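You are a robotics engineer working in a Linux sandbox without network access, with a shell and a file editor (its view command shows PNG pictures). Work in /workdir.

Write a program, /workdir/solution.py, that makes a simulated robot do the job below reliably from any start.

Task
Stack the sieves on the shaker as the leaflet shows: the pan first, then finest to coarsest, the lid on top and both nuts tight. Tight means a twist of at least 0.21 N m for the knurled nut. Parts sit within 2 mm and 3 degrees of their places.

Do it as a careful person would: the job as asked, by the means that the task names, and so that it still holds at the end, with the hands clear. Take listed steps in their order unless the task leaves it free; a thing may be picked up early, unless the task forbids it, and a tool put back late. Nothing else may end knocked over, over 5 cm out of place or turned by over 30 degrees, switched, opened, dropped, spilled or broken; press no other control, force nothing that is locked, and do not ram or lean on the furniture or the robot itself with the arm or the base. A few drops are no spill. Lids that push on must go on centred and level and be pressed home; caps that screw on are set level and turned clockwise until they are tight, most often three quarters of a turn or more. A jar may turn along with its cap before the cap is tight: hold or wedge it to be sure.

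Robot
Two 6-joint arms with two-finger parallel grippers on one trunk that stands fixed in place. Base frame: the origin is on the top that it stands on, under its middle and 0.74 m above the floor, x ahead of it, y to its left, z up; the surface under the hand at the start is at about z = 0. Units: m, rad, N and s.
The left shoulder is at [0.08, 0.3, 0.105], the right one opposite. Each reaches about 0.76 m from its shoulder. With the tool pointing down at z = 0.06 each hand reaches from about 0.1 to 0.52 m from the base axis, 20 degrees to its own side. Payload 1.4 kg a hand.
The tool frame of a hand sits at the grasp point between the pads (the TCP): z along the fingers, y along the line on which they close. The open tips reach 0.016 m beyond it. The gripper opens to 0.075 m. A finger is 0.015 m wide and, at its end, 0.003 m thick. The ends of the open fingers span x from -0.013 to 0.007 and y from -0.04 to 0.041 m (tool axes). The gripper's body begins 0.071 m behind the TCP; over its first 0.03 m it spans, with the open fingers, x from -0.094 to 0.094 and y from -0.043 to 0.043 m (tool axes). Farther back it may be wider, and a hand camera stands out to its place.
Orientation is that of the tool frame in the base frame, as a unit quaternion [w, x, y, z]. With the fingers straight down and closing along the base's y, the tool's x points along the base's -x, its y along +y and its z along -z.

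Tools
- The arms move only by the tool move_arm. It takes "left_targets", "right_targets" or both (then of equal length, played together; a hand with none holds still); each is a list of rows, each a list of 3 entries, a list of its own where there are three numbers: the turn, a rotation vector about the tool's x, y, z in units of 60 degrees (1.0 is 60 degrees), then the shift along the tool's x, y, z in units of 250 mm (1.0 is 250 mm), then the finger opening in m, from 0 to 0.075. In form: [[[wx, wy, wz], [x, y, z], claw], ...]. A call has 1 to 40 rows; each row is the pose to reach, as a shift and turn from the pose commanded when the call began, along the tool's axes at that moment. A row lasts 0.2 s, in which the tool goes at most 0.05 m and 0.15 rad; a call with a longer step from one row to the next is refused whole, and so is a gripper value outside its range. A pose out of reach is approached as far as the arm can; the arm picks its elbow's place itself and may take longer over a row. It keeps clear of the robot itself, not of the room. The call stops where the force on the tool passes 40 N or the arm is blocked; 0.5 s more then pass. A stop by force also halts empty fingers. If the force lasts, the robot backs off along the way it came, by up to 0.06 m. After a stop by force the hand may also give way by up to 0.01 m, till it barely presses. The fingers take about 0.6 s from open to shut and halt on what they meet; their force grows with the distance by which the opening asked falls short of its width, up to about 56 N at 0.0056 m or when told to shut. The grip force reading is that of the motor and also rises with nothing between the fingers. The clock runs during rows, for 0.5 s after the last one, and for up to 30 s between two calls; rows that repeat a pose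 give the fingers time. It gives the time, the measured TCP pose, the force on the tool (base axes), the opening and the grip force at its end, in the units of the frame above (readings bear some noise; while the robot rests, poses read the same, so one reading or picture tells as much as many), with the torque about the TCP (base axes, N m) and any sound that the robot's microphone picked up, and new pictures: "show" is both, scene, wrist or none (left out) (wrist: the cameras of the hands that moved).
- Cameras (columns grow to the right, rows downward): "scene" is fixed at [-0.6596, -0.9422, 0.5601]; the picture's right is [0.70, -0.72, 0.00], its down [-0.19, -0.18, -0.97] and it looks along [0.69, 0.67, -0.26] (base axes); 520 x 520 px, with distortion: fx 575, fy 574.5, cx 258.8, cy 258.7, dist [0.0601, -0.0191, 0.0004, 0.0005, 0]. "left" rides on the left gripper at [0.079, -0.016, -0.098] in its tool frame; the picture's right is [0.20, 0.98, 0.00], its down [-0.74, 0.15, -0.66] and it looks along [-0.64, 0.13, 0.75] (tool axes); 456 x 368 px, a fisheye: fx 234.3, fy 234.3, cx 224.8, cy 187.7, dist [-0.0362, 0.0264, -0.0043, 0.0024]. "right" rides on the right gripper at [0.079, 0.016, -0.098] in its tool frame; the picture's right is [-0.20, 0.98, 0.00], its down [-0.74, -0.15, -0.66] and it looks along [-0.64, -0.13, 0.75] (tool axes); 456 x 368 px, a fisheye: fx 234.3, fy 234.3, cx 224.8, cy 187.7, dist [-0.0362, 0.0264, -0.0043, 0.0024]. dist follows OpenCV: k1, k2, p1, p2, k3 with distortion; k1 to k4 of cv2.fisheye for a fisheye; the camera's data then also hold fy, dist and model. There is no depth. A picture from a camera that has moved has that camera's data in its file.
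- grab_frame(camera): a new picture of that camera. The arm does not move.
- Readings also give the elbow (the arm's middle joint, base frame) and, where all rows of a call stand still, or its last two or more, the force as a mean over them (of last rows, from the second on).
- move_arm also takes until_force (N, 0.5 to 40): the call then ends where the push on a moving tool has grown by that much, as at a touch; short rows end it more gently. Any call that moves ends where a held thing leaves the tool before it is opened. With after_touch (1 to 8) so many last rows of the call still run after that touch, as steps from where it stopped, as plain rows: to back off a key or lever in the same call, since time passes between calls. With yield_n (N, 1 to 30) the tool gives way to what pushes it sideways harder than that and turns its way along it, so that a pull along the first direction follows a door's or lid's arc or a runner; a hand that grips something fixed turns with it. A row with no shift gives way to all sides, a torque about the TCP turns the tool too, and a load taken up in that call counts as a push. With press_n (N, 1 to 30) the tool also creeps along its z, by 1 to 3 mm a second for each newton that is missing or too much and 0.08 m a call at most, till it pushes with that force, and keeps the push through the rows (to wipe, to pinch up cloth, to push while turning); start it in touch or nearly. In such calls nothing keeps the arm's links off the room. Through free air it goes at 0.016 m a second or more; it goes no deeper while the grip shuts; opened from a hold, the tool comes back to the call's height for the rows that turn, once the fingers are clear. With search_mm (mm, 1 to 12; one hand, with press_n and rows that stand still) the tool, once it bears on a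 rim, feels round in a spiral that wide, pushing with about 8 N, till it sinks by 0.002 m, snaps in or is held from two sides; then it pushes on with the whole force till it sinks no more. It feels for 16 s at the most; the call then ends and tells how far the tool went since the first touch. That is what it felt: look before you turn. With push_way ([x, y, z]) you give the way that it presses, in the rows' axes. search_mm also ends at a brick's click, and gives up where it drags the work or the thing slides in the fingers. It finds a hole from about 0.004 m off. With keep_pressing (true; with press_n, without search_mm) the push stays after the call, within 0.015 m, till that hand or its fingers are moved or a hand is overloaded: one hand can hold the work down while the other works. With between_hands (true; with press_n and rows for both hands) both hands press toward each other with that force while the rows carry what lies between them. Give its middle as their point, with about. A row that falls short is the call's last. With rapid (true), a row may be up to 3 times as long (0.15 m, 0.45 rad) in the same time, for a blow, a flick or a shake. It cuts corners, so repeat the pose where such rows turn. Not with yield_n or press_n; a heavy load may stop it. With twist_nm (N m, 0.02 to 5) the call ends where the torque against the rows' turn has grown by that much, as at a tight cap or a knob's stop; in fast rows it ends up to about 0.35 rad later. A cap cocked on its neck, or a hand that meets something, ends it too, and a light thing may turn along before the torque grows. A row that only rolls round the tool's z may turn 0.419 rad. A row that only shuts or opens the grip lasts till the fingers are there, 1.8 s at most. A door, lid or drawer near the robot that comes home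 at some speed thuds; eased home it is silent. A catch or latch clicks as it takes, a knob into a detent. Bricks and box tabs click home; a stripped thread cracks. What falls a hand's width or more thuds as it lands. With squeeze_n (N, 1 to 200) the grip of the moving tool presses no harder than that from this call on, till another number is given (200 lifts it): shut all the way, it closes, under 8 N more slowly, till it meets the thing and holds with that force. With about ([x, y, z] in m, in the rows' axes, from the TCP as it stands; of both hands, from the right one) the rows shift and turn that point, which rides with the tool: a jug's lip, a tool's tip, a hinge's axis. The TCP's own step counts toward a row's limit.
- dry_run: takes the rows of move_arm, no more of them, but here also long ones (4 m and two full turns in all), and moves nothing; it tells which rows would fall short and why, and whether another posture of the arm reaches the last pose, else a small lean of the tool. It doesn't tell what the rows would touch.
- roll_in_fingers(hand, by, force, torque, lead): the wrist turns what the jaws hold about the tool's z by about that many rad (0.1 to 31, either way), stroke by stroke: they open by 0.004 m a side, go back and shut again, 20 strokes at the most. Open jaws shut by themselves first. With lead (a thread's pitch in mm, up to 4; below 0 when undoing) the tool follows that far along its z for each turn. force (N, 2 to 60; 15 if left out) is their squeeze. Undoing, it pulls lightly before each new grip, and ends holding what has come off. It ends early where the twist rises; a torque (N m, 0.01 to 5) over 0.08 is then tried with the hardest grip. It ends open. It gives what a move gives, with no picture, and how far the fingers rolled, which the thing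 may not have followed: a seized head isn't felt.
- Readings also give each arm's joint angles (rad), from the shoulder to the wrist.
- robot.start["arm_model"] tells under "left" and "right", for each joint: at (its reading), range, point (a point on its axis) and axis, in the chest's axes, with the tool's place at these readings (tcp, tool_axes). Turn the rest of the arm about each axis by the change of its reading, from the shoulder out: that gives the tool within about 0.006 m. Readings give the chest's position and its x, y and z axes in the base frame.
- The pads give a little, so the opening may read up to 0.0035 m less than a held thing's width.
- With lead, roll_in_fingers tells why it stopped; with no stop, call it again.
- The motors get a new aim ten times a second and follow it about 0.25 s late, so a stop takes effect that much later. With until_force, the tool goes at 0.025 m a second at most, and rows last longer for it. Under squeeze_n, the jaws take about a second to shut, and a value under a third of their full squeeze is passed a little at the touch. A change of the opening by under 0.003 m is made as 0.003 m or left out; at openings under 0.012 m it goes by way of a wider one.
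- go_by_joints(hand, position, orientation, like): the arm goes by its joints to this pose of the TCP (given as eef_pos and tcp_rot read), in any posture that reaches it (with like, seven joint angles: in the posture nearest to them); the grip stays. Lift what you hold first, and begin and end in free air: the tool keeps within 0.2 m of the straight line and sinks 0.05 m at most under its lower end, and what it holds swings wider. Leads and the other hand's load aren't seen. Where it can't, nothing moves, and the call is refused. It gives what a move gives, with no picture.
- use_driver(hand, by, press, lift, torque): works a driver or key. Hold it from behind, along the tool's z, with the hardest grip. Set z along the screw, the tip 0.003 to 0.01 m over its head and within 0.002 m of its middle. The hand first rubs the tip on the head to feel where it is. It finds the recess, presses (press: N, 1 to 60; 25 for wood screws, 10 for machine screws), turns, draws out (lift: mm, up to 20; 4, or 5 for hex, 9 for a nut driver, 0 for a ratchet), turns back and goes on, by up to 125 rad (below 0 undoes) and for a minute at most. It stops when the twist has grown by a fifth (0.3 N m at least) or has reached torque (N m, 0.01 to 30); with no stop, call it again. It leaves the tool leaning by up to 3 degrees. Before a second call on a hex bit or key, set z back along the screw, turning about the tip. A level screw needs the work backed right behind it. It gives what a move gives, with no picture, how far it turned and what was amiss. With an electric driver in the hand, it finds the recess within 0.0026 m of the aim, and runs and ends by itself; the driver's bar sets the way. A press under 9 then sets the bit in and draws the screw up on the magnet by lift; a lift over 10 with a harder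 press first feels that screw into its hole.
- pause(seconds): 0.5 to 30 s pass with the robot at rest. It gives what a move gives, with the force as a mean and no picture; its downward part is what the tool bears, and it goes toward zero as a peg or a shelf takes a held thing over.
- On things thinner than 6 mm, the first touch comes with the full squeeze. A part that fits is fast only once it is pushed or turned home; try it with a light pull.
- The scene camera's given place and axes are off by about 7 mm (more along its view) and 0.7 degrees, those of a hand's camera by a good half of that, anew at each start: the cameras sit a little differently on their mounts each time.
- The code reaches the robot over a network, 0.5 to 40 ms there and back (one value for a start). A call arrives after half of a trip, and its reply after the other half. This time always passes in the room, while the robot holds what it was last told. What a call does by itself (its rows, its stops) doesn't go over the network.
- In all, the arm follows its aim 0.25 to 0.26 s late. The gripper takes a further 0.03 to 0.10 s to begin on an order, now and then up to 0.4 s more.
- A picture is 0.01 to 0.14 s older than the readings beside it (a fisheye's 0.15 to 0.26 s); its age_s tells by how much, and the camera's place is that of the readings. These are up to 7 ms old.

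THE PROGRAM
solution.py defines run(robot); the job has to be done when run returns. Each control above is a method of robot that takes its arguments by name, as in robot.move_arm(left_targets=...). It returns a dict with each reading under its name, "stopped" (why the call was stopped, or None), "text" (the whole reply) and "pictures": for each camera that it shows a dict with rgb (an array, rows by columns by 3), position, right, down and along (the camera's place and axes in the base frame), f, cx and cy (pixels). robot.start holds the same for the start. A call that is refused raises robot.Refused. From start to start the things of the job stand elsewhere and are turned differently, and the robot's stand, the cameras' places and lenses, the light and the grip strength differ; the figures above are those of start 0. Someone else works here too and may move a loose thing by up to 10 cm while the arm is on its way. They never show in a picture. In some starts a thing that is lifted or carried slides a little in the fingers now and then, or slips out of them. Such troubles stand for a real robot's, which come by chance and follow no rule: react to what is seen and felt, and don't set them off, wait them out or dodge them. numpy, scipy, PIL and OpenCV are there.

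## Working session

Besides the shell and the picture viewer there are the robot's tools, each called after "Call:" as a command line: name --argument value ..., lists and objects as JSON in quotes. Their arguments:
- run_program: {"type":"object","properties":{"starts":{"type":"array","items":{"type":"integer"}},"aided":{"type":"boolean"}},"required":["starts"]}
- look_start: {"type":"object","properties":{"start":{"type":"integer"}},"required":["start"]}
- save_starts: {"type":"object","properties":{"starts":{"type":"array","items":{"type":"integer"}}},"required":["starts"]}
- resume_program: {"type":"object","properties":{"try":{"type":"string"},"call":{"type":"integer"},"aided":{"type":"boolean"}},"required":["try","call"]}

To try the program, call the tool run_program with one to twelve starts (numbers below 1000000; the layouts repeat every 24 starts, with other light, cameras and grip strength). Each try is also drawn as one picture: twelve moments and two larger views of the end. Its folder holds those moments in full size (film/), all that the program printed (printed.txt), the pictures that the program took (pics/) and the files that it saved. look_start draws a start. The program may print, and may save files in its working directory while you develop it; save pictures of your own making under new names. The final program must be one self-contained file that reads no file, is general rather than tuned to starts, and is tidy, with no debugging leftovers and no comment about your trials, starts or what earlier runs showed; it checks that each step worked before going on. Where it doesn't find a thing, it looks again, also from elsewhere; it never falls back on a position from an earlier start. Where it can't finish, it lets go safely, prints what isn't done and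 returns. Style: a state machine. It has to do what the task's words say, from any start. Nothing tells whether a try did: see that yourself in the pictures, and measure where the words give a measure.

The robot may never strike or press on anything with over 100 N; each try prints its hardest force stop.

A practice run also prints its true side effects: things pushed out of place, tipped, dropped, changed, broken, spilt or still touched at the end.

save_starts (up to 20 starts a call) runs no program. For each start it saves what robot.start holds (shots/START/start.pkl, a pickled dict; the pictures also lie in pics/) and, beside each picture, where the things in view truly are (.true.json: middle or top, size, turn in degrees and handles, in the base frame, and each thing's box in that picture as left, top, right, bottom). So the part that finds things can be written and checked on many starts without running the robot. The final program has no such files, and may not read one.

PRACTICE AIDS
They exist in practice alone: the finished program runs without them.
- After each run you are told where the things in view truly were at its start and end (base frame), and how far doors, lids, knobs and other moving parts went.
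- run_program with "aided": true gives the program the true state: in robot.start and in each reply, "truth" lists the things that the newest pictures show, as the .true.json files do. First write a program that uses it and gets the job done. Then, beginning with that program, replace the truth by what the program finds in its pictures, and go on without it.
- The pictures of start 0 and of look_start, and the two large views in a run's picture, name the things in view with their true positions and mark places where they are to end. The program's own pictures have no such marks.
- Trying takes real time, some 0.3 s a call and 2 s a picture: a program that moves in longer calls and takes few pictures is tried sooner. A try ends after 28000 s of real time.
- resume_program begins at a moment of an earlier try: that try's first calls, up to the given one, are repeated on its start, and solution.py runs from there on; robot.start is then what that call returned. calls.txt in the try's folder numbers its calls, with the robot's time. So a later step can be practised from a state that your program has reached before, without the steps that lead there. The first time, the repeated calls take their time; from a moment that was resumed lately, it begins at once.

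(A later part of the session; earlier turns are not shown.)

```bash
cd /workdir; cat dev/src/70_job.py
```

```text
# ------------------------------------------------------------------ the job

EVERYTHING = PARTS + ['shaker']
SIGHTS = [(0.3, -1.0), (0.36, -0.3), (0.34, 0.45), (0.2, 0.8)]  # distance from an arm's base, and bearing outward
MORE_SIGHTS = [(0.2, -1.2), (0.2, -0.5), (0.45, -0.8), (0.48, -0.3), (0.45, 0.2),
               (0.3, -1.45), (0.33, 0.95), (0.2, 0.2)]
AROUND = [((0, 0), 0), ((0, 0), 0.9), ((0, 0), -0.9), ((-0.08, 0.05), 0), ((0.08, -0.05), 0)]  # offset and swivel
SLID = np.array([0.003, 0.001, 0.003, 0.02, 0.08, 0.02])  # how a part may have shifted in the fingers
LET_GO = np.array([0.0015, 0.0015, 0.0015, 0.025, 0.025, 0.015])  # how it may have shifted as they opened
SEATED = np.array([0.001, 0.001, 0.0004, 0.003, 0.003, 1])  # how much play it has in its seat
PROBES = (0, -0.0025, 0.0025, -0.005, 0.005)  # how far ahead of its seat a part is aimed at each try
ON_THREAD = np.array([0.0002, 0.0002, 0.0006, 0, 0, 0])  # how far a nut may be from where its turns should bring it
NEARLY_DOWN = 0.0012  # gap over the lid to which a nut is run down
LIGHT_GRIP = 0.0255  # an opening a little narrower than a nut
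TIGHT_TWIST, MOST_TWIST = 0.34, 0.42  # N m; the first counts as tight, with a margin for the friction of the joints
MOST_SETBACKS, MOST_TRIES, MOST_STROKES = 20, 12, 120


def vantage(side, point, swivel=0):
    """The stance from which an arm has a good view of a point on the table, straight on or swivelled round it."""
    distance, heading = length(point - arm_base(side)[:2]), bearing(side, point) + swivel
    out = np.clip(distance - 0.08, 0.17, 0.42)
    height, tilt = (np.interp(out, (0.17, 0.22, 0.42), values) for values in ((0.15, 0.17, 0.19), (0.06, 0.35, 0.5)))
    return np.r_[point - (distance - out) * np.array([np.cos(heading), np.sin(heading)]), height, heading, tilt]


def sight(side, distance, outward):
    return vantage(side, arm_base(side)[:2] + distance * np.array([np.cos(outward), SIDES[side] * np.sin(outward)]))


def all_sights():
    """Views (side, stance) that cover the whole table."""
    return [(side, sight(side, *place)) for places in (SIGHTS, MORE_SIGHTS) for side in SIDES for place in places]


def way_ahead(tool):
    """The level direction in which a hand points."""
    return turn(Z, stance_of(tool)[3])[:3, X]


class Job:
    """The state machine: each state does one step, checks it and returns the next state."""

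    def __init__(self, robot):
        self.robot = robot
        self.world = World({side: read_joints(robot.start, side) for side in SIDES})
        self.eyes = Eyes(robot, self.world)
        self.arms = {side: Arm(robot, self.world, side) for side in SIDES}
        self.arm = self.arms['left']  # the one at work
        self.parked = set()
        self.plan = None
        self.seated = {}  # part: the rod that it is on, or 0
        self.down, self.tight = set(), set()  # the nuts that are run down to the lid, and those that are tight
        self.strokes = dict.fromkeys(NUTS, 0)
        self.tries = dict.fromkeys(PARTS, 0)  # how often a part was gone for
        self.failed = []  # the plans that came to grief before the part was in the fingers
        self.unreached = set()  # the views that an arm did not get to
        self.misses = self.hitches = 0  # how often the held part did not get into its seat, and its other setbacks
        self.setbacks = 0
        self.given_up = False

    def run(self):
        state = self.wake
        while state and self.setbacks < MOST_SETBACKS + 4:
            try:
                state = state()
            except (Setback, self.robot.Refused) as trouble:
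                print(f'Setback in {state.__name__}: {trouble}.')
                if state in (self.approach, self.take):
                    self.failed.append(self.plan)
                self.setbacks += 1
                self.given_up |= self.setbacks >= MOST_SETBACKS
                state = self.recover
        if self.world.holder:
            with suppress(Setback, self.robot.Refused):
                self.let_down()
        self.report()

    def report(self):
        undone = [f'the {name} is not in its place' for name in PARTS if name not in self.seated]
        undone += [f'the {name} is not tight' for name in NUTS if name not in self.tight]
        print('Not done: ' + '; '.join(undone) + '.' if undone else 'The sieves are stacked, and the lid is clamped.')

    # -------------------------------------------------------------- looking and getting about

    def look(self, wanted=()):
        return self.eyes.look(self.arm.side, self.arm.gap, wanted)

    def watch(self, name, spread):
        """Measure a part, allowing for more and more of a shift; returns whether it was seen."""
        for scale in (0, 1, 3) if name in self.world.holder else (1, 3):
            self.world.loosen(name, scale * spread)
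            if name in self.look():
                return True
        return False

    def space(self, side):
        return Space(self.world, side, self.world.standing())

    def planner(self, name, ignore=()):
        idle = {side: self.world.joints[side] if side in self.parked else backward(side, stance_pose(self.berth(side)))
                for side in SIDES}
        return Planner(self.world, name, idle, ignore, self.failed)

    def is_clear(self, side, tool, margin):
        return self.space(side).clearance(tool[None], self.arms[side].opening)[0] > margin

    def go(self, stance):
        arm = self.arm
        load = [(name, self.world.in_tool(name)) for name in self.world.holder]
        route = self.space(arm.side).route(stance_of(arm.tool), stance, max(arm.gap, arm.opening), *load)
        if route is None:
            raise Setback('there is no clear way')
        self.parked.discard(arm.side)
        arm.travel(route)

    def berth(self, side):
        """Where an arm waits, out of the other one's way."""
        space = Space(self.world, side, self.world.standing())
        space.other = []
        stances = np.array([sight(side, 0.2, outward) for outward in (0.8, 0.6, 0.4, 0.2, 0)])
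        return stances[space.clearance(stance_pose(stances), 0.075).clip(max=0.025).argmax()]

    def park(self, side):
        if side not in self.parked:
            self.arm = self.arms[side]
            self.go(self.berth(side))
            self.parked.add(side)
            self.look(EVERYTHING)

    def use(self, side):
        self.park(other(side))
        self.arm = self.arms[side]
        return self.arm

    def views_of(self, place):
        """Views (side, stance) of a place on the table; those that are near and have little in the way come first."""
        area, posts = np.r_[place, 0.02] + 0.06 * CIRCLE, self.space('left').posts

        def drawback(view):
            eye = (stance_pose(view[1]) @ camera_mount(view[0]))[:3, 3]
            return length(eye[:2] - place) - unhidden(area, eye, posts).mean()

        return sorted([(side, vantage(side, place + step, swivel)) for side in SIDES for step, swivel in AROUND
                       if length(place - arm_base(side)[:2]) < 0.65], key=drawback)

    def look_round(self, views, wanted):
        """Take one view (side, stance) after the other until all wanted things are found."""
        for side, stance in views:
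            if not self.eyes.lost & set(wanted):
                break
            view = (side, *stance.round(2))
            if view not in self.unreached and self.is_clear(side, stance_pose(stance), 0.02):
                self.use(side).opening = 0.075 if self.arms[side].opening > 0.07 else 0.02
                self.unreached.add(view)
                self.go(stance)
                self.unreached.remove(view)
                self.look(EVERYTHING)

    # -------------------------------------------------------------- measuring a part against its place

    def taking(self):
        """The tool pose at which the plan takes its part, and the offsets through which it comes there."""
        frame = grip_frame(self.plan.name, self.world.pose(self.plan.name))
        return holding(frame, self.plan.heading, self.plan.grasp), way_up(frame)

    def is_as_planned(self):
        """Whether the part that is gone for is seen to lie as it did, with room for the hand."""
        plan = self.plan
        if plan.name not in self.look(EVERYTHING):
            self.eyes.lost.add(plan.name)
            return False
        pose, (tool, offsets) = self.world.pose(plan.name), self.taking()
        return (length(middle_of(pose) - middle_of(plan.pose)) < 0.02 and length(pose[:3, Z] - plan.pose[:3, Z]) < 0.15
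                and (plan.name != 'lid' or abs(wrap(yaw_of(pose) - yaw_of(plan.pose), np.pi)) < 0.12)
                and self.planner(plan.name).ease(plan.side, (shift(offsets) @ tool)[None])[0] > CRAMPED / 2)

    def target(self):
        """The pose at which the plan is to leave its part."""
        plan = self.plan
        if plan.spot is not None:
            return shift([*plan.spot, 0])
        return self.world.pose('shaker') @ seat_in_shaker(plan.name, plan.rod)

    def tool_at(self, offset):
        """The tool pose that brings the held part to an offset (in the shaker's axes) from its target."""
        plan = self.plan
        target = shift(self.world.pose('shaker')[:3, :3] @ offset) @ self.target()
        grasp = inverse(self.world.in_tool(plan.name))
        if plan.place_tilt is not None:
            tool = stance_pose([0, 0, 0, plan.place_heading, plan.place_tilt])
            nut = tool @ inverse(grasp)
            return target @ shift(-np.r_[middle_of(nut)[:2], lowest(plan.name, nut)]) @ tool
        spin = wrap(plan.place_heading - stance_of(target @ grasp)[3])
        if plan.name == 'lid' and plan.spot is None:
            spin = np.pi * round(spin / np.pi)
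        return target @ turn(Z, spin) @ grasp

    def misfit(self, pose):
        """How far the part at this pose is beside its target and above it, and how much it leans."""
        off = inverse(self.target()) @ pose
        aside = length(off[:2, 3])
        if self.plan.name == 'lid':
            aside = length(np.abs(carry(off, [(ROD_Y, 0, 0), (-ROD_Y, 0, 0)])[:, :2]) - (ROD_Y, 0)).max()
        return aside, off[2, 3], lean_of(off)

    def is_home(self, slack):
        """A part that has missed its seat stands high and aslant."""
        aside, above, lean = self.misfit(self.world.pose(self.plan.name))
        if self.plan.name in NUTS:
            return aside < 0.005 * slack and above < 0.005 * slack and lean < 0.25
        return aside < 0.004 * slack and abs(above) < 0.002 * slack and lean < 0.035 * slack

    def is_gripping(self):
        return self.arm.opening == 0 and abs(self.arm.gap - handling(self.plan.name).width) < 0.002 + 0.1 * self.arm.gap

    def check_load(self):
        """Measure how the part lies in the fingers; returns whether it was seen to lie as the plan has it."""
        name = self.plan.name
        if not self.is_gripping():
            raise Setback(f'the {name} is not in the fingers')
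        self.world.allow_slide(name)
        if not self.watch(name, SLID):
            return False
        grasp = inverse(self.world.in_tool(name))
        slid = step_between(holding(np.eye(4), stance_of(grasp)[3], self.plan.grasp), grasp)
        return length(slid[3:]) < 0.25 and abs(slid[2]) < (0.007 if name in NUTS else 0.013)

    # -------------------------------------------------------------- states: finding the things

    def wake(self):
        for side, arm in self.arms.items():
            self.eyes.look(side, arm.gap, EVERYTHING, self.robot.start['pictures'][side])
            arm.anchor()
        return self.draw_back

    def draw_back(self):
        """Bring both hands in towards the robot, with the fingers narrow where they start close to the rods."""
        for side, self.arm in self.arms.items():
            if not self.is_clear(side, self.arm.tool, 0.03):
                self.arm.grip(0.02)
            self.go(sight(side, 0.2, 0))
            self.arm.grip(0.075)
            self.look(EVERYTHING)
        return self.survey

    def survey(self):
        self.look_round(all_sights(), EVERYTHING)
        return self.choose

    def find(self):
        """Look for the missing things, first where they were last seen or fell, then all over the table."""
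        wanted = ['shaker'] if 'shaker' in self.eyes.lost else self.next_parts()
        places = {**self.eyes.fallen, **{name: pose[:2, 3] for name, pose in self.world.standing().items()}}
        views = [view for name in wanted + UNNAMED if name in places for view in self.views_of(places[name])]
        self.look_round(views + all_sights(), wanted)
        self.eyes.name_last_ring()
        if set(wanted) <= self.eyes.lost:
            print(f'The {wanted[0]} is nowhere to be seen.')
            return self.finish
        return self.choose

    def next_parts(self):
        waiting = [name for name in PARTS if name not in self.seated]
        return waiting if set(waiting) <= set(NUTS) else waiting[:1]

    def choose(self):
        """Decide on the next part and on how to take it; where there seems to be no way, look afresh."""
        if not self.next_parts() and not self.given_up:
            return self.next_nut
        if self.given_up or any(self.tries[name] >= MOST_TRIES for name in self.next_parts()):
            return self.finish
        seen = [name for name in self.next_parts() if name not in self.eyes.lost]
        if not seen or 'shaker' in self.eyes.lost:
            return self.find
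        rods = [rod for rod in (1, -1) if rod not in self.seated.values()] if seen[0] in NUTS else [0]
        plans = [self.planner(name).best(rods) for name in seen]
        self.plan = max(filter(None, plans), key=lambda plan: plan.ease - 0.3 * (plan.spot is not None), default=None)
        if self.plan is None:
            print(f'There is no way to bring the {seen[0]} to its place.')
            self.tries[seen[0]] += 3
            self.failed.clear()
            self.eyes.lost.update(seen, UNNAMED)
            return self.find
        self.tries[self.plan.name] += 1
        return self.approach

    # -------------------------------------------------------------- states: moving one part

    def approach(self):
        """Go over the part and make sure that it is still there."""
        self.use(self.plan.side).opening = handling(self.plan.name).opening
        tool, offsets = self.taking()
        self.go(stance_of(shift(offsets[-1]) @ tool))
        return self.take if self.is_as_planned() else self.choose

    def take(self):
        plan, arm = self.plan, self.arm
        tool, offsets = self.taking()
        above = shift(0.025 * offsets[1] / length(offsets[1])) @ tool
        arm.move(above)
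        arm.settle(above)
        if not self.is_as_planned() or length(self.taking()[0][:3, 3] - tool[:3, 3]) > 0.008:
            return self.retreat
        arm.ease(blend(arm.tool, self.taking()[0], 5), 4)
        arm.grip(0)
        if not self.is_gripping():
            self.eyes.give_up_on(plan.name)
            raise Setback(f'the fingers missed the {plan.name}')
        shove = 0.0004 + 0.02 * footprint(plan.name)
        self.world.attach(plan.name, arm.side, [shove, 0.002, shove, 0.01, 0.01, 0.02], inverse(plan.grasp)[Y, 3])
        arm.weight_at = carry(self.world.in_tool(plan.name), [0.012 * UP])[0]
        self.eyes.fallen.pop(plan.name, None)
        self.misses = self.hitches = 0
        return self.lift

    def lift(self):
        """Raise the part straight up, clear of the table or of the seat that it missed."""
        name = self.plan.name
        pose, shaker = self.world.pose(name), self.world.pose('shaker')
        self.arm.weight = handling(name).weight
        height = LIFT
        if length(pose[:2, 3] - shaker[:2, 3]) < 0.09:
            height = seat_in_shaker(name)[2, 3] + way_in(name)[1, 2]
        if height > pose[2, 3] + 0.004:
            self.arm.move(rise(height - pose[2, 3]) @ self.arm.tool)
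        return self.carry if self.is_fit_to_seat() else self.put_aside

    def is_fit_to_seat(self):
        """A part that lies badly in the fingers, or has missed its seat too often, is to be taken anew."""
        return self.check_load() and self.misses + 2 * self.hitches < len(PROBES) and not self.given_up

    def put_aside(self):
        """Choose a spot on the table for the held part."""
        if self.plan.spot is None:
            plan = self.planner(self.plan.name).aside(self.plan)
            if plan is None:
                self.misses, self.hitches, self.setbacks = 0, 0, self.setbacks + 1
                return self.bring_over
            self.plan = plan
        return self.carry

    def carry(self):
        if self.plan.spot is not None:
            self.go(stance_of(self.tool_at(LIFT * UP)))
            return self.set_down
        if self.misfit(self.world.pose(self.plan.name))[0] > 0.015:
            front = way_in(self.plan.name)[0]
            self.go(stance_of(self.tool_at(front)))
            if not self.is_fit_to_seat():
                return self.put_aside
            self.arm.move(self.tool_at(front), 0.05)
            self.arm.settle(self.tool_at(front))
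        return self.bring_over

    def bring_over(self):
        over = self.tool_at(way_in(self.plan.name)[1])
        if length(step_between(self.arm.tool, over)[3:]) > 0.2:
            self.go(stance_of(over))
        self.arm.move(over, 0.05)
        return self.line_up

    def set_down(self):
        self.check_load()
        self.arm.move(self.tool_at(0.015 * UP))
        self.check_load()
        self.arm.ease(blend(self.arm.tool, self.tool_at(0 * UP), 5), 2)
        self.arm.unload(self.tool_at(0 * UP))
        return self.let_go

    def line_up(self):
        """Hold the part just over its seat, and correct until the camera finds that it will dip in centred."""
        arm, name, entry = self.arm, self.plan.name, handling(self.plan.name).entry
        probe = PROBES[self.misses % len(PROBES)] * way_ahead(arm.tool)
        self.check_load()
        for round_ in range(6):
            hover = arm.dipped(shift(probe) @ self.tool_at(entry * UP), -HOVER)
            if length(step_between(arm.tool, hover)[:3]) > 0.006:
                arm.move(hover)
            arm.settle(hover, tries=2)
            self.check_load()
            pose = shift(-probe) @ self.world.pose(name)
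            aside, _, lean = self.misfit(arm.dipped(pose, self.misfit(pose)[1] - entry))
            if aside < 0.0009 + 0.0003 * round_ and lean < (0.1 if name in NUTS else 0.025 + 0.004 * round_):
                return self.lower
        raise Setback(f'the {name} could not be lined up')

    def lower(self):
        """Dip the part into the mouth of its seat and shake it down, in stages so that a catch is noticed early."""
        arm, name = self.arm, self.plan.name
        arm.dip(self.misfit(self.world.pose(name))[1] - handling(name).entry + 0.003)
        for height in (0.024, 0) if name == 'lid' else (0,):
            goal = self.tool_at(height * UP)
            arm.ease(blend(arm.tool, goal, int(length(goal[:3, 3] - arm.tool[:3, 3]) / 0.003) + 2), 2)
            if arm.tool[2, 3] - goal[2, 3] > 0.009:
                break
        arm.unload(goal)
        self.check_load()
        if self.is_home(slack=1.5):
            return self.centre if name in RINGS else self.let_go
        self.misses += 1
        return self.lift

    def centre(self):
        """A ring has some play in its seat, so shift it until it is on the shaker's axis."""
        arm, name, aim = self.arm, self.plan.name, np.zeros(3)
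        for _ in range(3):
            off = (self.world.pose(name) - self.target())[:2, 3]
            if length(off) < 0.0008:
                break
            aim[:2] -= off
            arm.weight = RING_HANDLING.weight
            arm.ease(shift(aim) @ self.tool_at(0.001 * UP), 4, 1.3)
            arm.unload(shift(aim) @ self.tool_at(0 * UP))
            self.check_load()
        return self.let_go

    def let_go(self):
        """Open the fingers and rise clear."""
        arm, plan = self.arm, self.plan
        self.world.detach(plan.name, [0] * 6)
        arm.grip(handling(plan.name).release)
        arm.weight = 0
        here = arm.tool
        arm.ease(blend(here, rise(0.012) @ here, 3), 2)
        arm.move(rise(0.04 if plan.spot is None else LIFT) @ here)
        return self.inspect

    def inspect(self):
        """Look whether the part has stayed where it was left, if need be also from farther back."""
        arm, name = self.arm, self.plan.name
        self.eyes.fixed.add(name)
        seen = self.watch(name, LET_GO)
        back = shift(0.01 * UP - 0.03 * way_ahead(arm.tool)) @ arm.tool
        if not seen and self.is_clear(arm.side, back, 0.01):
            arm.move(back)
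            seen = name in self.look()
        self.eyes.fixed.discard(name)
        if seen and self.plan.spot is None and self.is_home(slack=1):
            self.seat(name, self.plan.rod)
        elif not seen or self.plan.place_tilt is not None:
            self.eyes.give_up_on(name)
            self.look([name])
        return self.choose

    def seat(self, name, rod):
        print(f'The {name} is in its place.')
        self.seated[name] = rod
        self.eyes.fixed.add(name)
        self.eyes.fallen.pop(name, None)

        def in_seat(state):
            return inverse(self.world.pose('shaker', state) @ seat_in_shaker(name, rod)) @ self.world.pose(name, state)

        self.world.observe(in_seat, turn(Z, yaw_of(in_seat(None))), np.diag(SEATED ** -2))

    # -------------------------------------------------------------- states: the nuts

    def thread_left(self, name):
        """How far a nut is above the lid."""
        return (inverse(self.world.pose('shaker')) @ self.world.pose(name))[2, 3] - LID_SEAT - BUSH_TOP

    def stroke(self, opening, **options):
        """Turn the nut clockwise, and swing the open fingers back; returns the angle and the twist that it met."""
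        plan, arm = self.plan, self.arm
        axis = shift(self.world.pose(plan.name)[:3, 3])
        self.strokes[plan.name] += 1
        start = stance_of(arm.tool)[3]
        stop = arm.swing(holding(axis, np.linspace(start, plan.place_heading, 15), plan.grasp), opening, **options)
        if stop and 'torque' not in stop:
            raise Setback(stop)
        if abs(arm.gap - NUT_HANDLING.width) > 0.004:
            raise Setback(f'the fingers missed the {plan.name}')
        end, twist = stance_of(arm.tool)[3], MOST_TWIST if stop else arm.reply[arm.side + '_ft_torque'][Z]
        if arm.swing(holding(axis, np.linspace(end, plan.heading, 15), plan.grasp), NUT_HANDLING.release):
            raise Setback(arm.reply['stopped'])
        if not arm.anchored:
            arm.anchor()
        return start - end, twist

    def next_nut(self):
        """Both nuts are run down before either is tightened, since one alone would lever the lid up."""
        waiting = [name for name in NUTS if name not in self.down] or [name for name in NUTS if name not in self.tight]
        if not waiting:
            return self.review
        self.plan = self.planner(waiting[0], RINGS + ['lid']).strokes()
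        if self.plan is None or self.strokes[waiting[0]] > MOST_STROKES:
            print(f'The {waiting[0]} cannot be turned home.')
            return self.finish
        return self.reach_nut

    def reach_nut(self):
        plan, arm = self.plan, self.use(self.plan.side)
        arm.opening = NUT_HANDLING.release
        above = rise(0.025) @ self.taking()[0]
        self.go(stance_of(above))
        arm.settle(above, tries=2)
        self.watch(plan.name, ON_THREAD)
        arm.ease(blend(arm.tool, self.taking()[0], 5), 4)
        return self.tighten if plan.name in self.down else self.run_down

    def run_down(self):
        """Spin the nut with a light grip for up to a turn, and look how far it has come."""
        name, turned = self.plan.name, 0
        while turned < 2 * np.pi and self.thread_left(name) > NEARLY_DOWN:
            angle, _ = self.stroke(LIGHT_GRIP)
            self.world.part(name)[Z] -= THREAD_PITCH * angle / (2 * np.pi)
            turned += angle
        self.arm.ease(self.taking()[0], 4, 1.3)
        self.watch(name, ON_THREAD)
        if self.thread_left(name) > NEARLY_DOWN + 0.0003:
            return self.run_down if self.strokes[name] <= MOST_STROKES else self.leave_nut
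        self.down.add(name)
        return self.tighten if self.down == set(NUTS) else self.leave_nut

    def tighten(self):
        """Turn with the hardest grip until the nut withstands the twist twice; if it gave, the other is tried again."""
        name, withstood = self.plan.name, 0
        while withstood < 2 and self.strokes[name] <= MOST_STROKES:
            if self.stroke(0, twist_nm=MOST_TWIST)[1] > TIGHT_TWIST:
                withstood += 1
            else:
                withstood = 0
                self.tight.clear()
        if withstood == 2:
            self.tight.add(name)
        return self.leave_nut

    def leave_nut(self):
        self.arm.move(rise(0.04) @ self.arm.tool)
        self.watch(self.plan.name, ON_THREAD)
        return self.next_nut

    def review(self):
        """Look whether the lid is level and both nuts bear on it."""
        for name in NUTS:
            self.world.loosen(name, ON_THREAD)
        if self.watch('lid', LET_GO):
            off = inverse(self.world.pose('shaker')) @ self.world.pose('lid')
            if abs(off[2, 3] - LID_SEAT) > 0.002 or lean_of(off) > np.radians(3):
                del self.seated['lid']
            self.tight = {name for name in self.tight if self.thread_left(name) < 0.002}
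        return self.finish

    # -------------------------------------------------------------- states: setbacks and the end

    def recover(self):
        """Find out what the hand holds after a setback."""
        arm = self.arm
        if not arm.anchored:
            arm.anchor()
        for name in list(self.world.holder):
            if self.is_gripping():
                self.hitches += 1
                return self.lift
            self.eyes.give_up_on(name)
            arm.weight = 0
        if self.plan and arm.opening < handling(self.plan.name).width:
            arm.grip(handling(self.plan.name).opening)
        return self.retreat

    def retreat(self):
        """Get the empty hand clear of what it is close to."""
        arm = self.arm
        higher = rise(0.04) @ arm.tool
        here, there = self.space(arm.side).clearance(np.array([arm.tool, higher]), arm.opening)
        if here < 0.025 and there > here:
            arm.move(higher)
        self.look(EVERYTHING)
        return self.choose

    def let_down(self):
        """The last resort for a part that is still held: lower it until it rests on something, and let go."""
        arm, name = self.arm, self.plan.name
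        on_table = rise(-lowest(name, self.world.pose(name))) @ arm.tool
        arm.play(arm.lead(blend(arm.tool, on_table, 12), 0.03), until_force=20)
        arm.grip(handling(name).release)
        arm.move(rise(0.04) @ arm.tool)

    def finish(self):
        self.given_up = True
        for side in SIDES:
            self.park(side)
        return None


def run(robot):
    Job(robot).run()
```

```bash
cd /workdir; cat dev/src/50_arm.py dev/src/60_plans.py
```

```text
# ------------------------------------------------------------------ moving a soft arm

STIFFNESS = np.array([80, 80, 80, 10, 10, 10])  # of the joints, N m per rad
DROOP = np.radians([0, 0.1, 0.18, 0.15, 0, 0.07])  # how far the joints of a bare arm rest from their command
SHAKE = np.array([1, 1, -1, 1, -1, 1])  # joints shaken with these signs keep the hand nearly still


class Setback(Exception):
    """A step did not go as planned; the state machine decides how to go on."""


def read_joints(reply, side):
    angles, sign = reply[side + '_joint angles'], SIDES[side]
    return np.array([-sign * angles[0], angles[1], angles[3], angles[4],
                     sign * (angles[5] - np.pi / 2), sign * angles[6]])


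def read_pose(reply, side):
    pose = shift(reply[side + '_eef_pos'])
    pose[:3, :3] = Rotation.from_quat(np.roll(reply[side + '_tcp_rot'], -1)).as_matrix()
    return pose


class Arm:
    """Moves one arm to true tool poses, making up for the friction and the sag of its joints."""

    def __init__(self, robot, world, side):
        self.robot, self.world, self.side = robot, world, side
        self.reply = robot.start
        self.opening = 0.075
        self.droop = DROOP
        self.weight, self.weight_at = 0.0, np.zeros(3)  # of the load, and where in the tool frame it hangs
        self.command = self.joints  # joint angles that the motors aim at
        self.anchored = False  # whether that is known exactly

    @property
    def joints(self):
        return self.world.joints[self.side]

    @property
    def tool(self):
        return self.world.tool(self.side)

    @property
    def gap(self):
        return self.reply[self.side + '_finger_gap']

    @property
    def stick(self):
        """How far each joint trails its command through friction."""
        return np.radians([0.45, 0.9 + 0.65 * np.sin(self.joints[1]), 1.15, 1.1, 0.8, 0.75])

    def sag(self, q):
        """How far each joint gives way to gravity."""
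        heights = carry(forward(self.side, q + 1e-6 * np.eye(7, 6, -1)), [self.weight_at])[:, 0, 2]
        return self.droop - self.weight * (heights[1:] - heights[0]) / 1e-6 / STIFFNESS

    def take_in(self, reply):
        self.reply = reply
        for side in SIDES:
            self.world.arm_moved(side, read_joints(reply, side))

    def anchor(self):
        """Make the motors aim at a known pose, at which the arm stays as it is."""
        self.command, self.anchored = self.joints - self.sag(self.joints), False
        pose = forward(self.side, self.command)
        with suppress(self.robot.Refused):
            self.take_in(self.robot.go_by_joints(
                hand=self.side, position=pose[:3, 3].tolist(), like=list(self.reply[self.side + '_joint angles']),
                orientation=np.roll(Rotation.from_matrix(pose[:3, :3]).as_quat(), 1).tolist()))
            self.anchored = True

    def play(self, commands, **options):
        """Send joint commands, one for each row; returns why the arm stopped, or None."""
        if not np.isfinite(commands).all():
            raise Setback('a pose is out of reach')
        steps = [self.command]
        for command in np.clip(commands, JOINT_LOW + 0.003, JOINT_HIGH - 0.003):
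            step = step_between(forward(self.side, steps[-1]), forward(self.side, command))
            count = int(max(length(step[:3]) / 0.046, length(step[3:]) / 0.14)) + 1
            steps.extend(np.linspace(steps[-1], command, count + 1)[1:])
        for first in range(1, len(steps), 40):
            chunk = np.array(steps[first:first + 40])
            moves = inverse(forward(self.side, self.command)) @ forward(self.side, chunk)
            rows = [[(step[3:] / (np.pi / 3)).tolist(), (step[:3] / 0.25).tolist(), float(self.opening)]
                    for step in step_between(np.eye(4), moves)]
            self.take_in(self.robot.move_arm(**{self.side + '_targets': rows}, **options))
            self.command = chunk[-1]
            if self.reply['stopped']:
                self.command, self.anchored = backward(self.side, read_pose(self.reply, self.side)), False
                return self.reply['stopped']
            if 'out of reach' in self.reply['text']:
                self.command, self.anchored = self.joints, False
                raise Setback('the arm fell short')
        return None

    def grip(self, opening):
        self.opening = opening
        self.play([self.command])

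    def lead(self, tools, speed):
        """Commands that pass through closely spaced tool poses, leading each joint by its friction."""
        path = np.vstack([self.joints, self.world.joints_for(self.side, tools)[1:]])
        if not np.isfinite(path).all():
            raise Setback('a pose is out of reach')
        poses = forward(self.side, path)
        steps = step_between(poses[:-1], poses[1:])
        way = np.r_[0, np.cumsum(np.maximum(length(steps[:, :3]), 0.25 * length(steps[:, 3:])) + 1e-9)]
        pace = np.minimum(1, 0.4 * np.arange(1, int(way[-1] / (0.2 * speed)) + 4))
        pace = np.minimum(pace, pace[::-1])
        marks = np.cumsum(pace) / pace.sum() * way[-1]
        stick, last, commands = self.stick, self.joints, []
        lead = np.clip((self.command + self.sag(last) - last) / stick, -1, 1)
        for q in np.stack([np.interp(marks, way, column) for column in path.T], 1):
            lead, last = np.clip(lead + 4 * (q - last) / stick, -1, 1), q
            commands.append(q + 0.8 * lead * stick - self.sag(q))
        return commands

    def swing(self, tools, opening, **options):
        """Set the fingers, then follow tool poses briskly; returns why the arm stopped, or None."""
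        self.opening = opening
        return self.play([self.command] + self.lead(tools, 0.165), **options)

    def sweep(self, tools, speed):
        """Follow tool poses through free air, and come to rest."""
        commands = self.lead(tools, speed)
        if self.play(commands + commands[-1:] * 2):
            raise Setback(self.reply['stopped'])
        miss = step_between(self.tool, tools[-1])
        if length(miss[:3]) > 0.03 or length(miss[3:]) > 0.15:
            self.anchored = False
            raise Setback('the arm did not get where it was sent')

    def move(self, tool, speed=0.08):
        self.sweep(blend(self.tool, tool, 12), speed)

    def travel(self, stances):
        self.droop = DROOP
        self.sweep(stance_pose(np.vstack([np.linspace(a, b, 20) for a, b in zip(stances, stances[1:])])), 0.15)
        if not self.anchored:
            self.anchor()

    def ease(self, tools, swings=9, force=1.6):
        """Creep through tool poses, shaking the joints free of their friction, and let the shake die away."""
        path = self.world.joints_for(self.side, np.reshape(tools, (-1, 4, 4)))
        sizes = np.r_[np.full(len(path) - 1, 1.3), np.linspace(force if len(path) == 1 else 1.3, 0.65, swings)]
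        centres = np.vstack([path] + [path[-1]] * (swings - 1)) - self.sag(path[-1])
        commands = centres + (sizes * (-1) ** np.arange(len(sizes)))[:, None] * SHAKE * self.stick
        if self.play(np.vstack([np.repeat(commands, 2, 0), centres[-1], centres[-1]])):
            raise Setback(self.reply['stopped'])
        return self.joints - path[-1]

    def settle(self, tool, tries=1):
        """Come to rest at a pose in free air, and learn how the joints droop there."""
        for _ in range(tries):
            self.droop = np.clip(self.droop + 0.8 * self.ease(tool), -0.04, 0.04)
            miss = step_between(self.tool, tool)
            if length(miss[:2]) < 0.001 and abs(miss[2]) < 0.002:
                break

    def unload(self, tool):
        """Stay at a pose, and let what is under the held part take over its weight and a little more."""
        self.weight = -0.5
        self.ease(tool, 4, 1.3)

    def shoulder_angle(self, pose, depth):
        """The turn of the shoulder that lowers a pose by this much."""
        shoulder = link_frames(self.side, self.joints)[0]
        return depth / np.cross(pose[:3, 3] - shoulder[:3, 3], shoulder[:3, Y])[Z]

    def dipped(self, pose, depth):
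        shoulder = link_frames(self.side, self.joints)[0]
        return shoulder @ turn(Y, self.shoulder_angle(pose, depth)) @ inverse(shoulder) @ pose

    def dip(self, depth):
        """Lower the hand by the shoulder alone, while friction holds the other joints still."""
        step = np.eye(6)[1] * (self.shoulder_angle(self.tool, depth) + self.stick[1])
        if self.play(self.command + np.outer((0.4, 0.6, 0.8, 1, 1), step)):
            raise Setback(self.reply['stopped'])


# ------------------------------------------------------------------ how to hold a part

HEADINGS = np.arange(72) * np.pi / 36 - np.pi
TURNED = (np.arange(72)[:, None] + np.arange(72)) % 72  # the index of each heading after each turn
LIFT = 0.07  # height over its grasp from which a part on the table is approached, and to which it is raised
HOVER = 0.006  # height over the mouth of its seat at which a part is lined up
ROOMY, CRAMPED = 0.55, 0.25  # ease of a plan that is taken at once, and of one that is not taken at all
# The tilts of the fingers as they take an overturned nut and as they put it down; the best pair comes first.
TIPS = ((0.8, -0.6), (-0.6, 0.8), (0.8, -0.3), (-0.3, 0.8), (0.5, 0.5), (0.25, 0.25), (0, 0))


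@dataclass
class Handling:
    tilts: tuple  # of the fingers; the best comes first
    walls: tuple  # on which side of the part's middle the fingers may close
    opening: float  # of the fingers as they come down
    release: float  # of the fingers as they leave
    width: float  # what the fingers read with the part between them
    weight: float
    entry: float  # height over its seat at which the part begins to be guided
    front: float  # how far in front of its seat the straight way in begins


RING_HANDLING = Handling((0.62, 0.78, 0.47, 0.3, 0.1, -0.2), (1, -1), 0.028, 0.018, 0.0026, 1.6, 0.007, 0.07)
LID_HANDLING = Handling((0.72, 0.84, 0.6, 0.45, 0.2, -0.1), (0,), 0.045, 0.045, 0.0251, 3.1, 0.038, 0.05)
NUT_HANDLING = Handling((0.6, 0.7, 0.82, 0.47, 0.3, 0.1, -0.2), (0,), 0.048, 0.045, 0.027, 0.5, 0.0145, 0.03)


def handling(name):
    return NUT_HANDLING if name in NUTS else LID_HANDLING if name == 'lid' else RING_HANDLING


def grasp_pose(name, tilt, wall):
    """The tool in the frame of a part, at heading 0: rings are held by the wall, the lid by its knob."""
    if name in RINGS:
        return stance_pose([-0.002 - 0.003 * tilt, wall * 0.050, 0.0305, 0, tilt])
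    height, pad = (0.028, (0, 0, 0.008)) if name == 'lid' else (0.0115, (0.001, 0, 0.010))
    return stance_pose([0, 0, height, 0, tilt]) @ shift(-np.array(pad))


def grip_frame(name, pose):
    """The pose for which a part is grasped: an overturned nut is taken as if an upright one stood there."""
    if not is_overturned(name, pose):
        return pose
    x, y, z = middle_of(pose)
    return shift([x, y, max(z, lowest(name, pose) + 0.0095) - 0.0115])


def holding(pose, heading, grasp):
    """The tool pose(s) for a grasp of a part at this pose."""
    return pose @ turn(Z, heading - yaw_of(pose)) @ grasp


def seat_in_shaker(name, rod=0):
    if name in RINGS:
        return rise(PAN_SEAT + RING_PITCH * RINGS.index(name))
    return rise(LID_SEAT) @ turn(Z, np.pi / 2) if name == 'lid' else shift([0, rod * ROD_Y, THREAD_START])


def way_in(name):
    """Offsets from its seat, in the shaker's axes, through which a part comes in."""
    how = handling(name)
    return np.array([(-how.front, 0, how.entry + 0.021), (0, 0, how.entry + 0.021), (0, 0, how.entry + HOVER)])


def way_up(pose):
    """Offsets through which a part is approached and raised, on the table or on top of something."""
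    return np.outer((0, 0.03, LIFT) if pose[2, 3] < 0.02 else (0.012, 0.025, 0.04), pose[:3, Z])


@dataclass
class Plan:
    name: str
    pose: np.ndarray  # of the part when the plan was made
    side: str
    grasp: np.ndarray
    heading: float  # of the hand as it takes the part
    place_heading: float
    ease: float  # 1 with ample clearance and room in the joints, 0 with none
    rod: int = 0  # the rod that a nut goes on
    spot: np.ndarray = None  # where on the table the part is put down on the way, to be taken anew
    place_tilt: float = None  # of the fingers as they put down a nut that they tip over


class Planner:
    """Weighs all grasps of one part; idle holds the joints of each arm while the other one works."""

    def __init__(self, world, name, idle, ignore=(), failed=()):
        self.world, self.name, self.pose, self.how = world, name, world.pose(name), handling(name)
        self.things = world.standing([name, *ignore])
        self.grasps = [(side, tilt, wall) for side in SIDES for tilt in self.how.tilts for wall in self.how.walls]
        self.spaces = {side: Space(world, side, self.things, idle[other(side)], floor=-1) for side in SIDES}
        self.trust = {side: np.ones(len(HEADINGS)) for side in SIDES}  # less where the part could not be taken
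        for plan in failed:
            if plan.name == name and length(plan.pose[:3, 3] - self.pose[:3, 3]) < 0.02:
                self.trust[plan.side][np.abs(wrap(HEADINGS - plan.heading)) < 0.5] *= 0.6

    def ease(self, side, tools):
        """The least ease along ways of tool poses (way, step, 4, 4)."""
        room = joint_room(self.world.joints_for(side, tools)).min(1)
        ease = np.minimum(room / 0.3, 1)
        able = ease > 0.15
        if able.any():
            clear = self.spaces[side].clearance(tools[able].reshape(-1, 4, 4), self.how.opening)
            ease[able] = np.minimum(ease[able], clear.reshape(able.sum(), -1).min(1) / 0.025)
        return ease

    def ease_round(self, side, grasp, pose, offsets):
        """The ease of a grasp at each heading, for a part at this pose."""
        return self.ease(side, shift(offsets) @ holding(pose, HEADINGS, grasp)[:, None])

    def rate(self, pose, offsets):
        return np.array([self.ease_round(side, grasp_pose(self.name, tilt, wall), pose, offsets)
                         for side, tilt, wall in self.grasps])

    def rate_seat(self, rod):
        shaker = self.things['shaker']
        offsets = np.vstack([way_in(self.name), (0, 0, 0.014), (0, 0, 0.04)]) @ shaker[:3, :3].T
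        return self.rate(shaker @ seat_in_shaker(self.name, rod), offsets)

    def pair(self, take, put):
        """For each turn of the part on the way: the best merit, its ease, and its grasp and heading."""
        count = len(HEADINGS)
        smooth_take, smooth_put = (sum(np.roll(ease.clip(0), k, 1) for k in range(-4, 5)) / 9 for ease in (take, put))
        ease = np.minimum(take[:, :, None], put[:, TURNED])
        odd_tilt = np.array([abs(tilt - self.how.tilts[0]) for _, tilt, _ in self.grasps])
        merit = ease + 0.15 * (smooth_take[:, :, None] + smooth_put[:, TURNED]) - 0.4 * odd_tilt[:, None, None]
        merit = np.where(ease > CRAMPED, merit, ease - 1).reshape(-1, count)
        best = merit.argmax(0)
        return merit[best, np.arange(count)], ease.reshape(-1, count)[best, np.arange(count)], *np.divmod(best, count)

    def plan(self, pairing, turn_by, **where):
        _, ease, grasp, heading = (column[turn_by] for column in pairing)
        side, tilt, wall = self.grasps[grasp]
        return Plan(self.name, self.pose, side, grasp_pose(self.name, tilt, wall), HEADINGS[heading],
                    HEADINGS[(heading + turn_by) % len(HEADINGS)], ease, **where)

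    def free_spots(self, near):
        """Bare places in the middle of the table, nearest first."""
        spots = grid(np.arange(0.14, 0.43, 0.04), np.arange(-0.48, 0.49, 0.04))
        spots = spots[np.abs(spots[:, 1] - self.things['shaker'][1, 3]) < 0.45]
        radius = ROD_Y + BUSH_R if self.name == 'lid' else footprint(self.name)
        space = Space(self.world, 'left', self.things, floor=-1)
        space.other = []
        spots = spots[space.gap(np.c_[spots, np.full(len(spots), 0.02)][:, None], radius) > 0.03]
        return spots[np.argsort(length(spots - near))]

    def best(self, rods=(0,)):
        """The best way to get the part to its seat, or else to a spot from where it can get there; or None."""
        if is_overturned(self.name, self.pose):
            return self.tipping()
        pose, shaker, count = self.pose, self.things['shaker'], len(HEADINGS)
        left_to_turn = wrap(yaw_of(shaker @ seat_in_shaker('lid')) - yaw_of(pose) - (HEADINGS + np.pi), np.pi)
        wrong_turn = 9 * (np.abs(left_to_turn) > np.pi / count) * (self.name == 'lid')
        take = self.rate(pose, way_up(pose)) * [self.trust[side] for side, _, _ in self.grasps]
        seats, plans = {rod: self.rate_seat(rod) for rod in rods}, []
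        for rod, seat in seats.items():
            pairing = self.pair(take, seat)
            turn_by = (pairing[0] - wrong_turn).argmax()
            plans.append((pairing[0][turn_by] + 0.25, self.plan(pairing, turn_by, rod=rod)))
        middle = (pose[:2, 3] + shaker[:2, 3]) / 2
        for spot in self.free_spots(middle)[:40] if max(plan.ease for _, plan in plans) < ROOMY else ():
            there = shift([*spot, 0])
            rating = self.rate(there, way_up(there))
            first, second = self.pair(take, rating), self.pair(rating, np.max(list(seats.values()), 0))
            merit = np.minimum(first[0][:, None], second[0]) - wrong_turn[TURNED]
            turn_by, then_by = np.unravel_index((merit + 0.01 * (first[0][:, None] + second[0])).argmax(), merit.shape)
            plan = self.plan(first, turn_by, spot=spot)
            plan.ease = min(plan.ease, second[1][then_by])
            plans.append((merit[turn_by, then_by], plan))
            if plan.ease > 0.8:
                break
        plan = max(plans, key=lambda entry: entry[0])[1]
        return plan if plan.ease > CRAMPED else None

    def roomy_place(self, side, grasps, least):
        """The nearest bare spot, with a heading, at which a hand has room for all these grasps; or None."""
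        for spot in self.free_spots(self.pose[:2, 3]):
            there = shift([*spot, 0])
            ease = np.min([self.ease_round(side, grasp, there, way_up(there)) for grasp in grasps], 0)
            if ease.max() > least:
                return spot, HEADINGS[(ease - 0.1 * np.abs(HEADINGS - bearing(side, spot))).argmax()]
        return None

    def aside(self, held):
        """A plan to put down the part that is held by another plan; None if there is no room."""
        place = self.roomy_place(held.side, [held.grasp], ROOMY)
        return place and replace(held, spot=place[0], place_heading=place[1])

    def tipping(self):
        """A plan that tips an overturned nut from its head onto its rim, or from there onto its foot; or None.

        Where the hand has no room for that, the nut is only brought to a place where it has.
        """
        frame, axis = grip_frame(self.name, self.pose), self.pose[:3, Z]
        both_tilts = [grasp_pose(self.name, tilt, 0) for tilt in TIPS[0]]
        places = {side: self.roomy_place(side, both_tilts, 0.42) for side in SIDES}
        for take_tilt, place_tilt in TIPS:
            grasp, plans = grasp_pose(self.name, take_tilt, 0), []
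            tools = holding(frame, HEADINGS, grasp)
            lean = np.arccos(np.clip((grasp_pose(self.name, place_tilt, 0) @ inverse(tools))[:, Z, :3] @ axis, -1, 1))
            helps = (lean < 0.55) | (np.abs(lean - 1.6) < 0.2) | (take_tilt == place_tilt)
            askew = np.abs(tools[:, :3, Y] @ axis)
            for side in filter(places.get, SIDES):
                ease = self.ease_round(side, grasp, frame, way_up(frame)) * self.trust[side] * helps * (askew < 0.1)
                best = (ease - 2 * askew * (ease > 0) - 0.1 * np.abs(HEADINGS - bearing(side, frame[:2, 3]))).argmax()
                spot, place_heading = places[side]
                plans.append(Plan(self.name, self.pose, side, grasp, HEADINGS[best], place_heading, ease[best],
                                  spot=spot, place_tilt=place_tilt))
            if any(plan.ease > CRAMPED for plan in plans):
                return max(plans, key=lambda plan: plan.ease)
        return None

    def strokes(self):
        """The longest clockwise stroke with which a hand can turn a nut on its rod; None if there is none."""
        rating = self.rate(self.pose, np.outer((-0.006, 0.03), UP))
        odd_tilt = np.array([abs(tilt - self.how.tilts[0]) for _, tilt, _ in self.grasps])
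        for steps in range(18, 5, -2):
            ease = np.min([np.roll(rating, k, 1) for k in range(steps + 1)], 0)
            smooth = np.mean([np.roll(ease.clip(0), k, 1) for k in range(-3, 4)], 0)
            merit = np.where(ease > 0.5, ease + smooth - 0.4 * odd_tilt[:, None], -1)
            grasp, first = np.unravel_index(merit.argmax(), merit.shape)
            if merit[grasp, first] > 0:
                side, tilt, _ = self.grasps[grasp]
                return Plan(self.name, self.pose, side, stance_pose([0, 0, 0.011, 0, tilt]) @ shift([0.001, 0, -0.008]),
                            HEADINGS[first], HEADINGS[first] - steps * np.pi / 36, ease[grasp, first])
        return None
```

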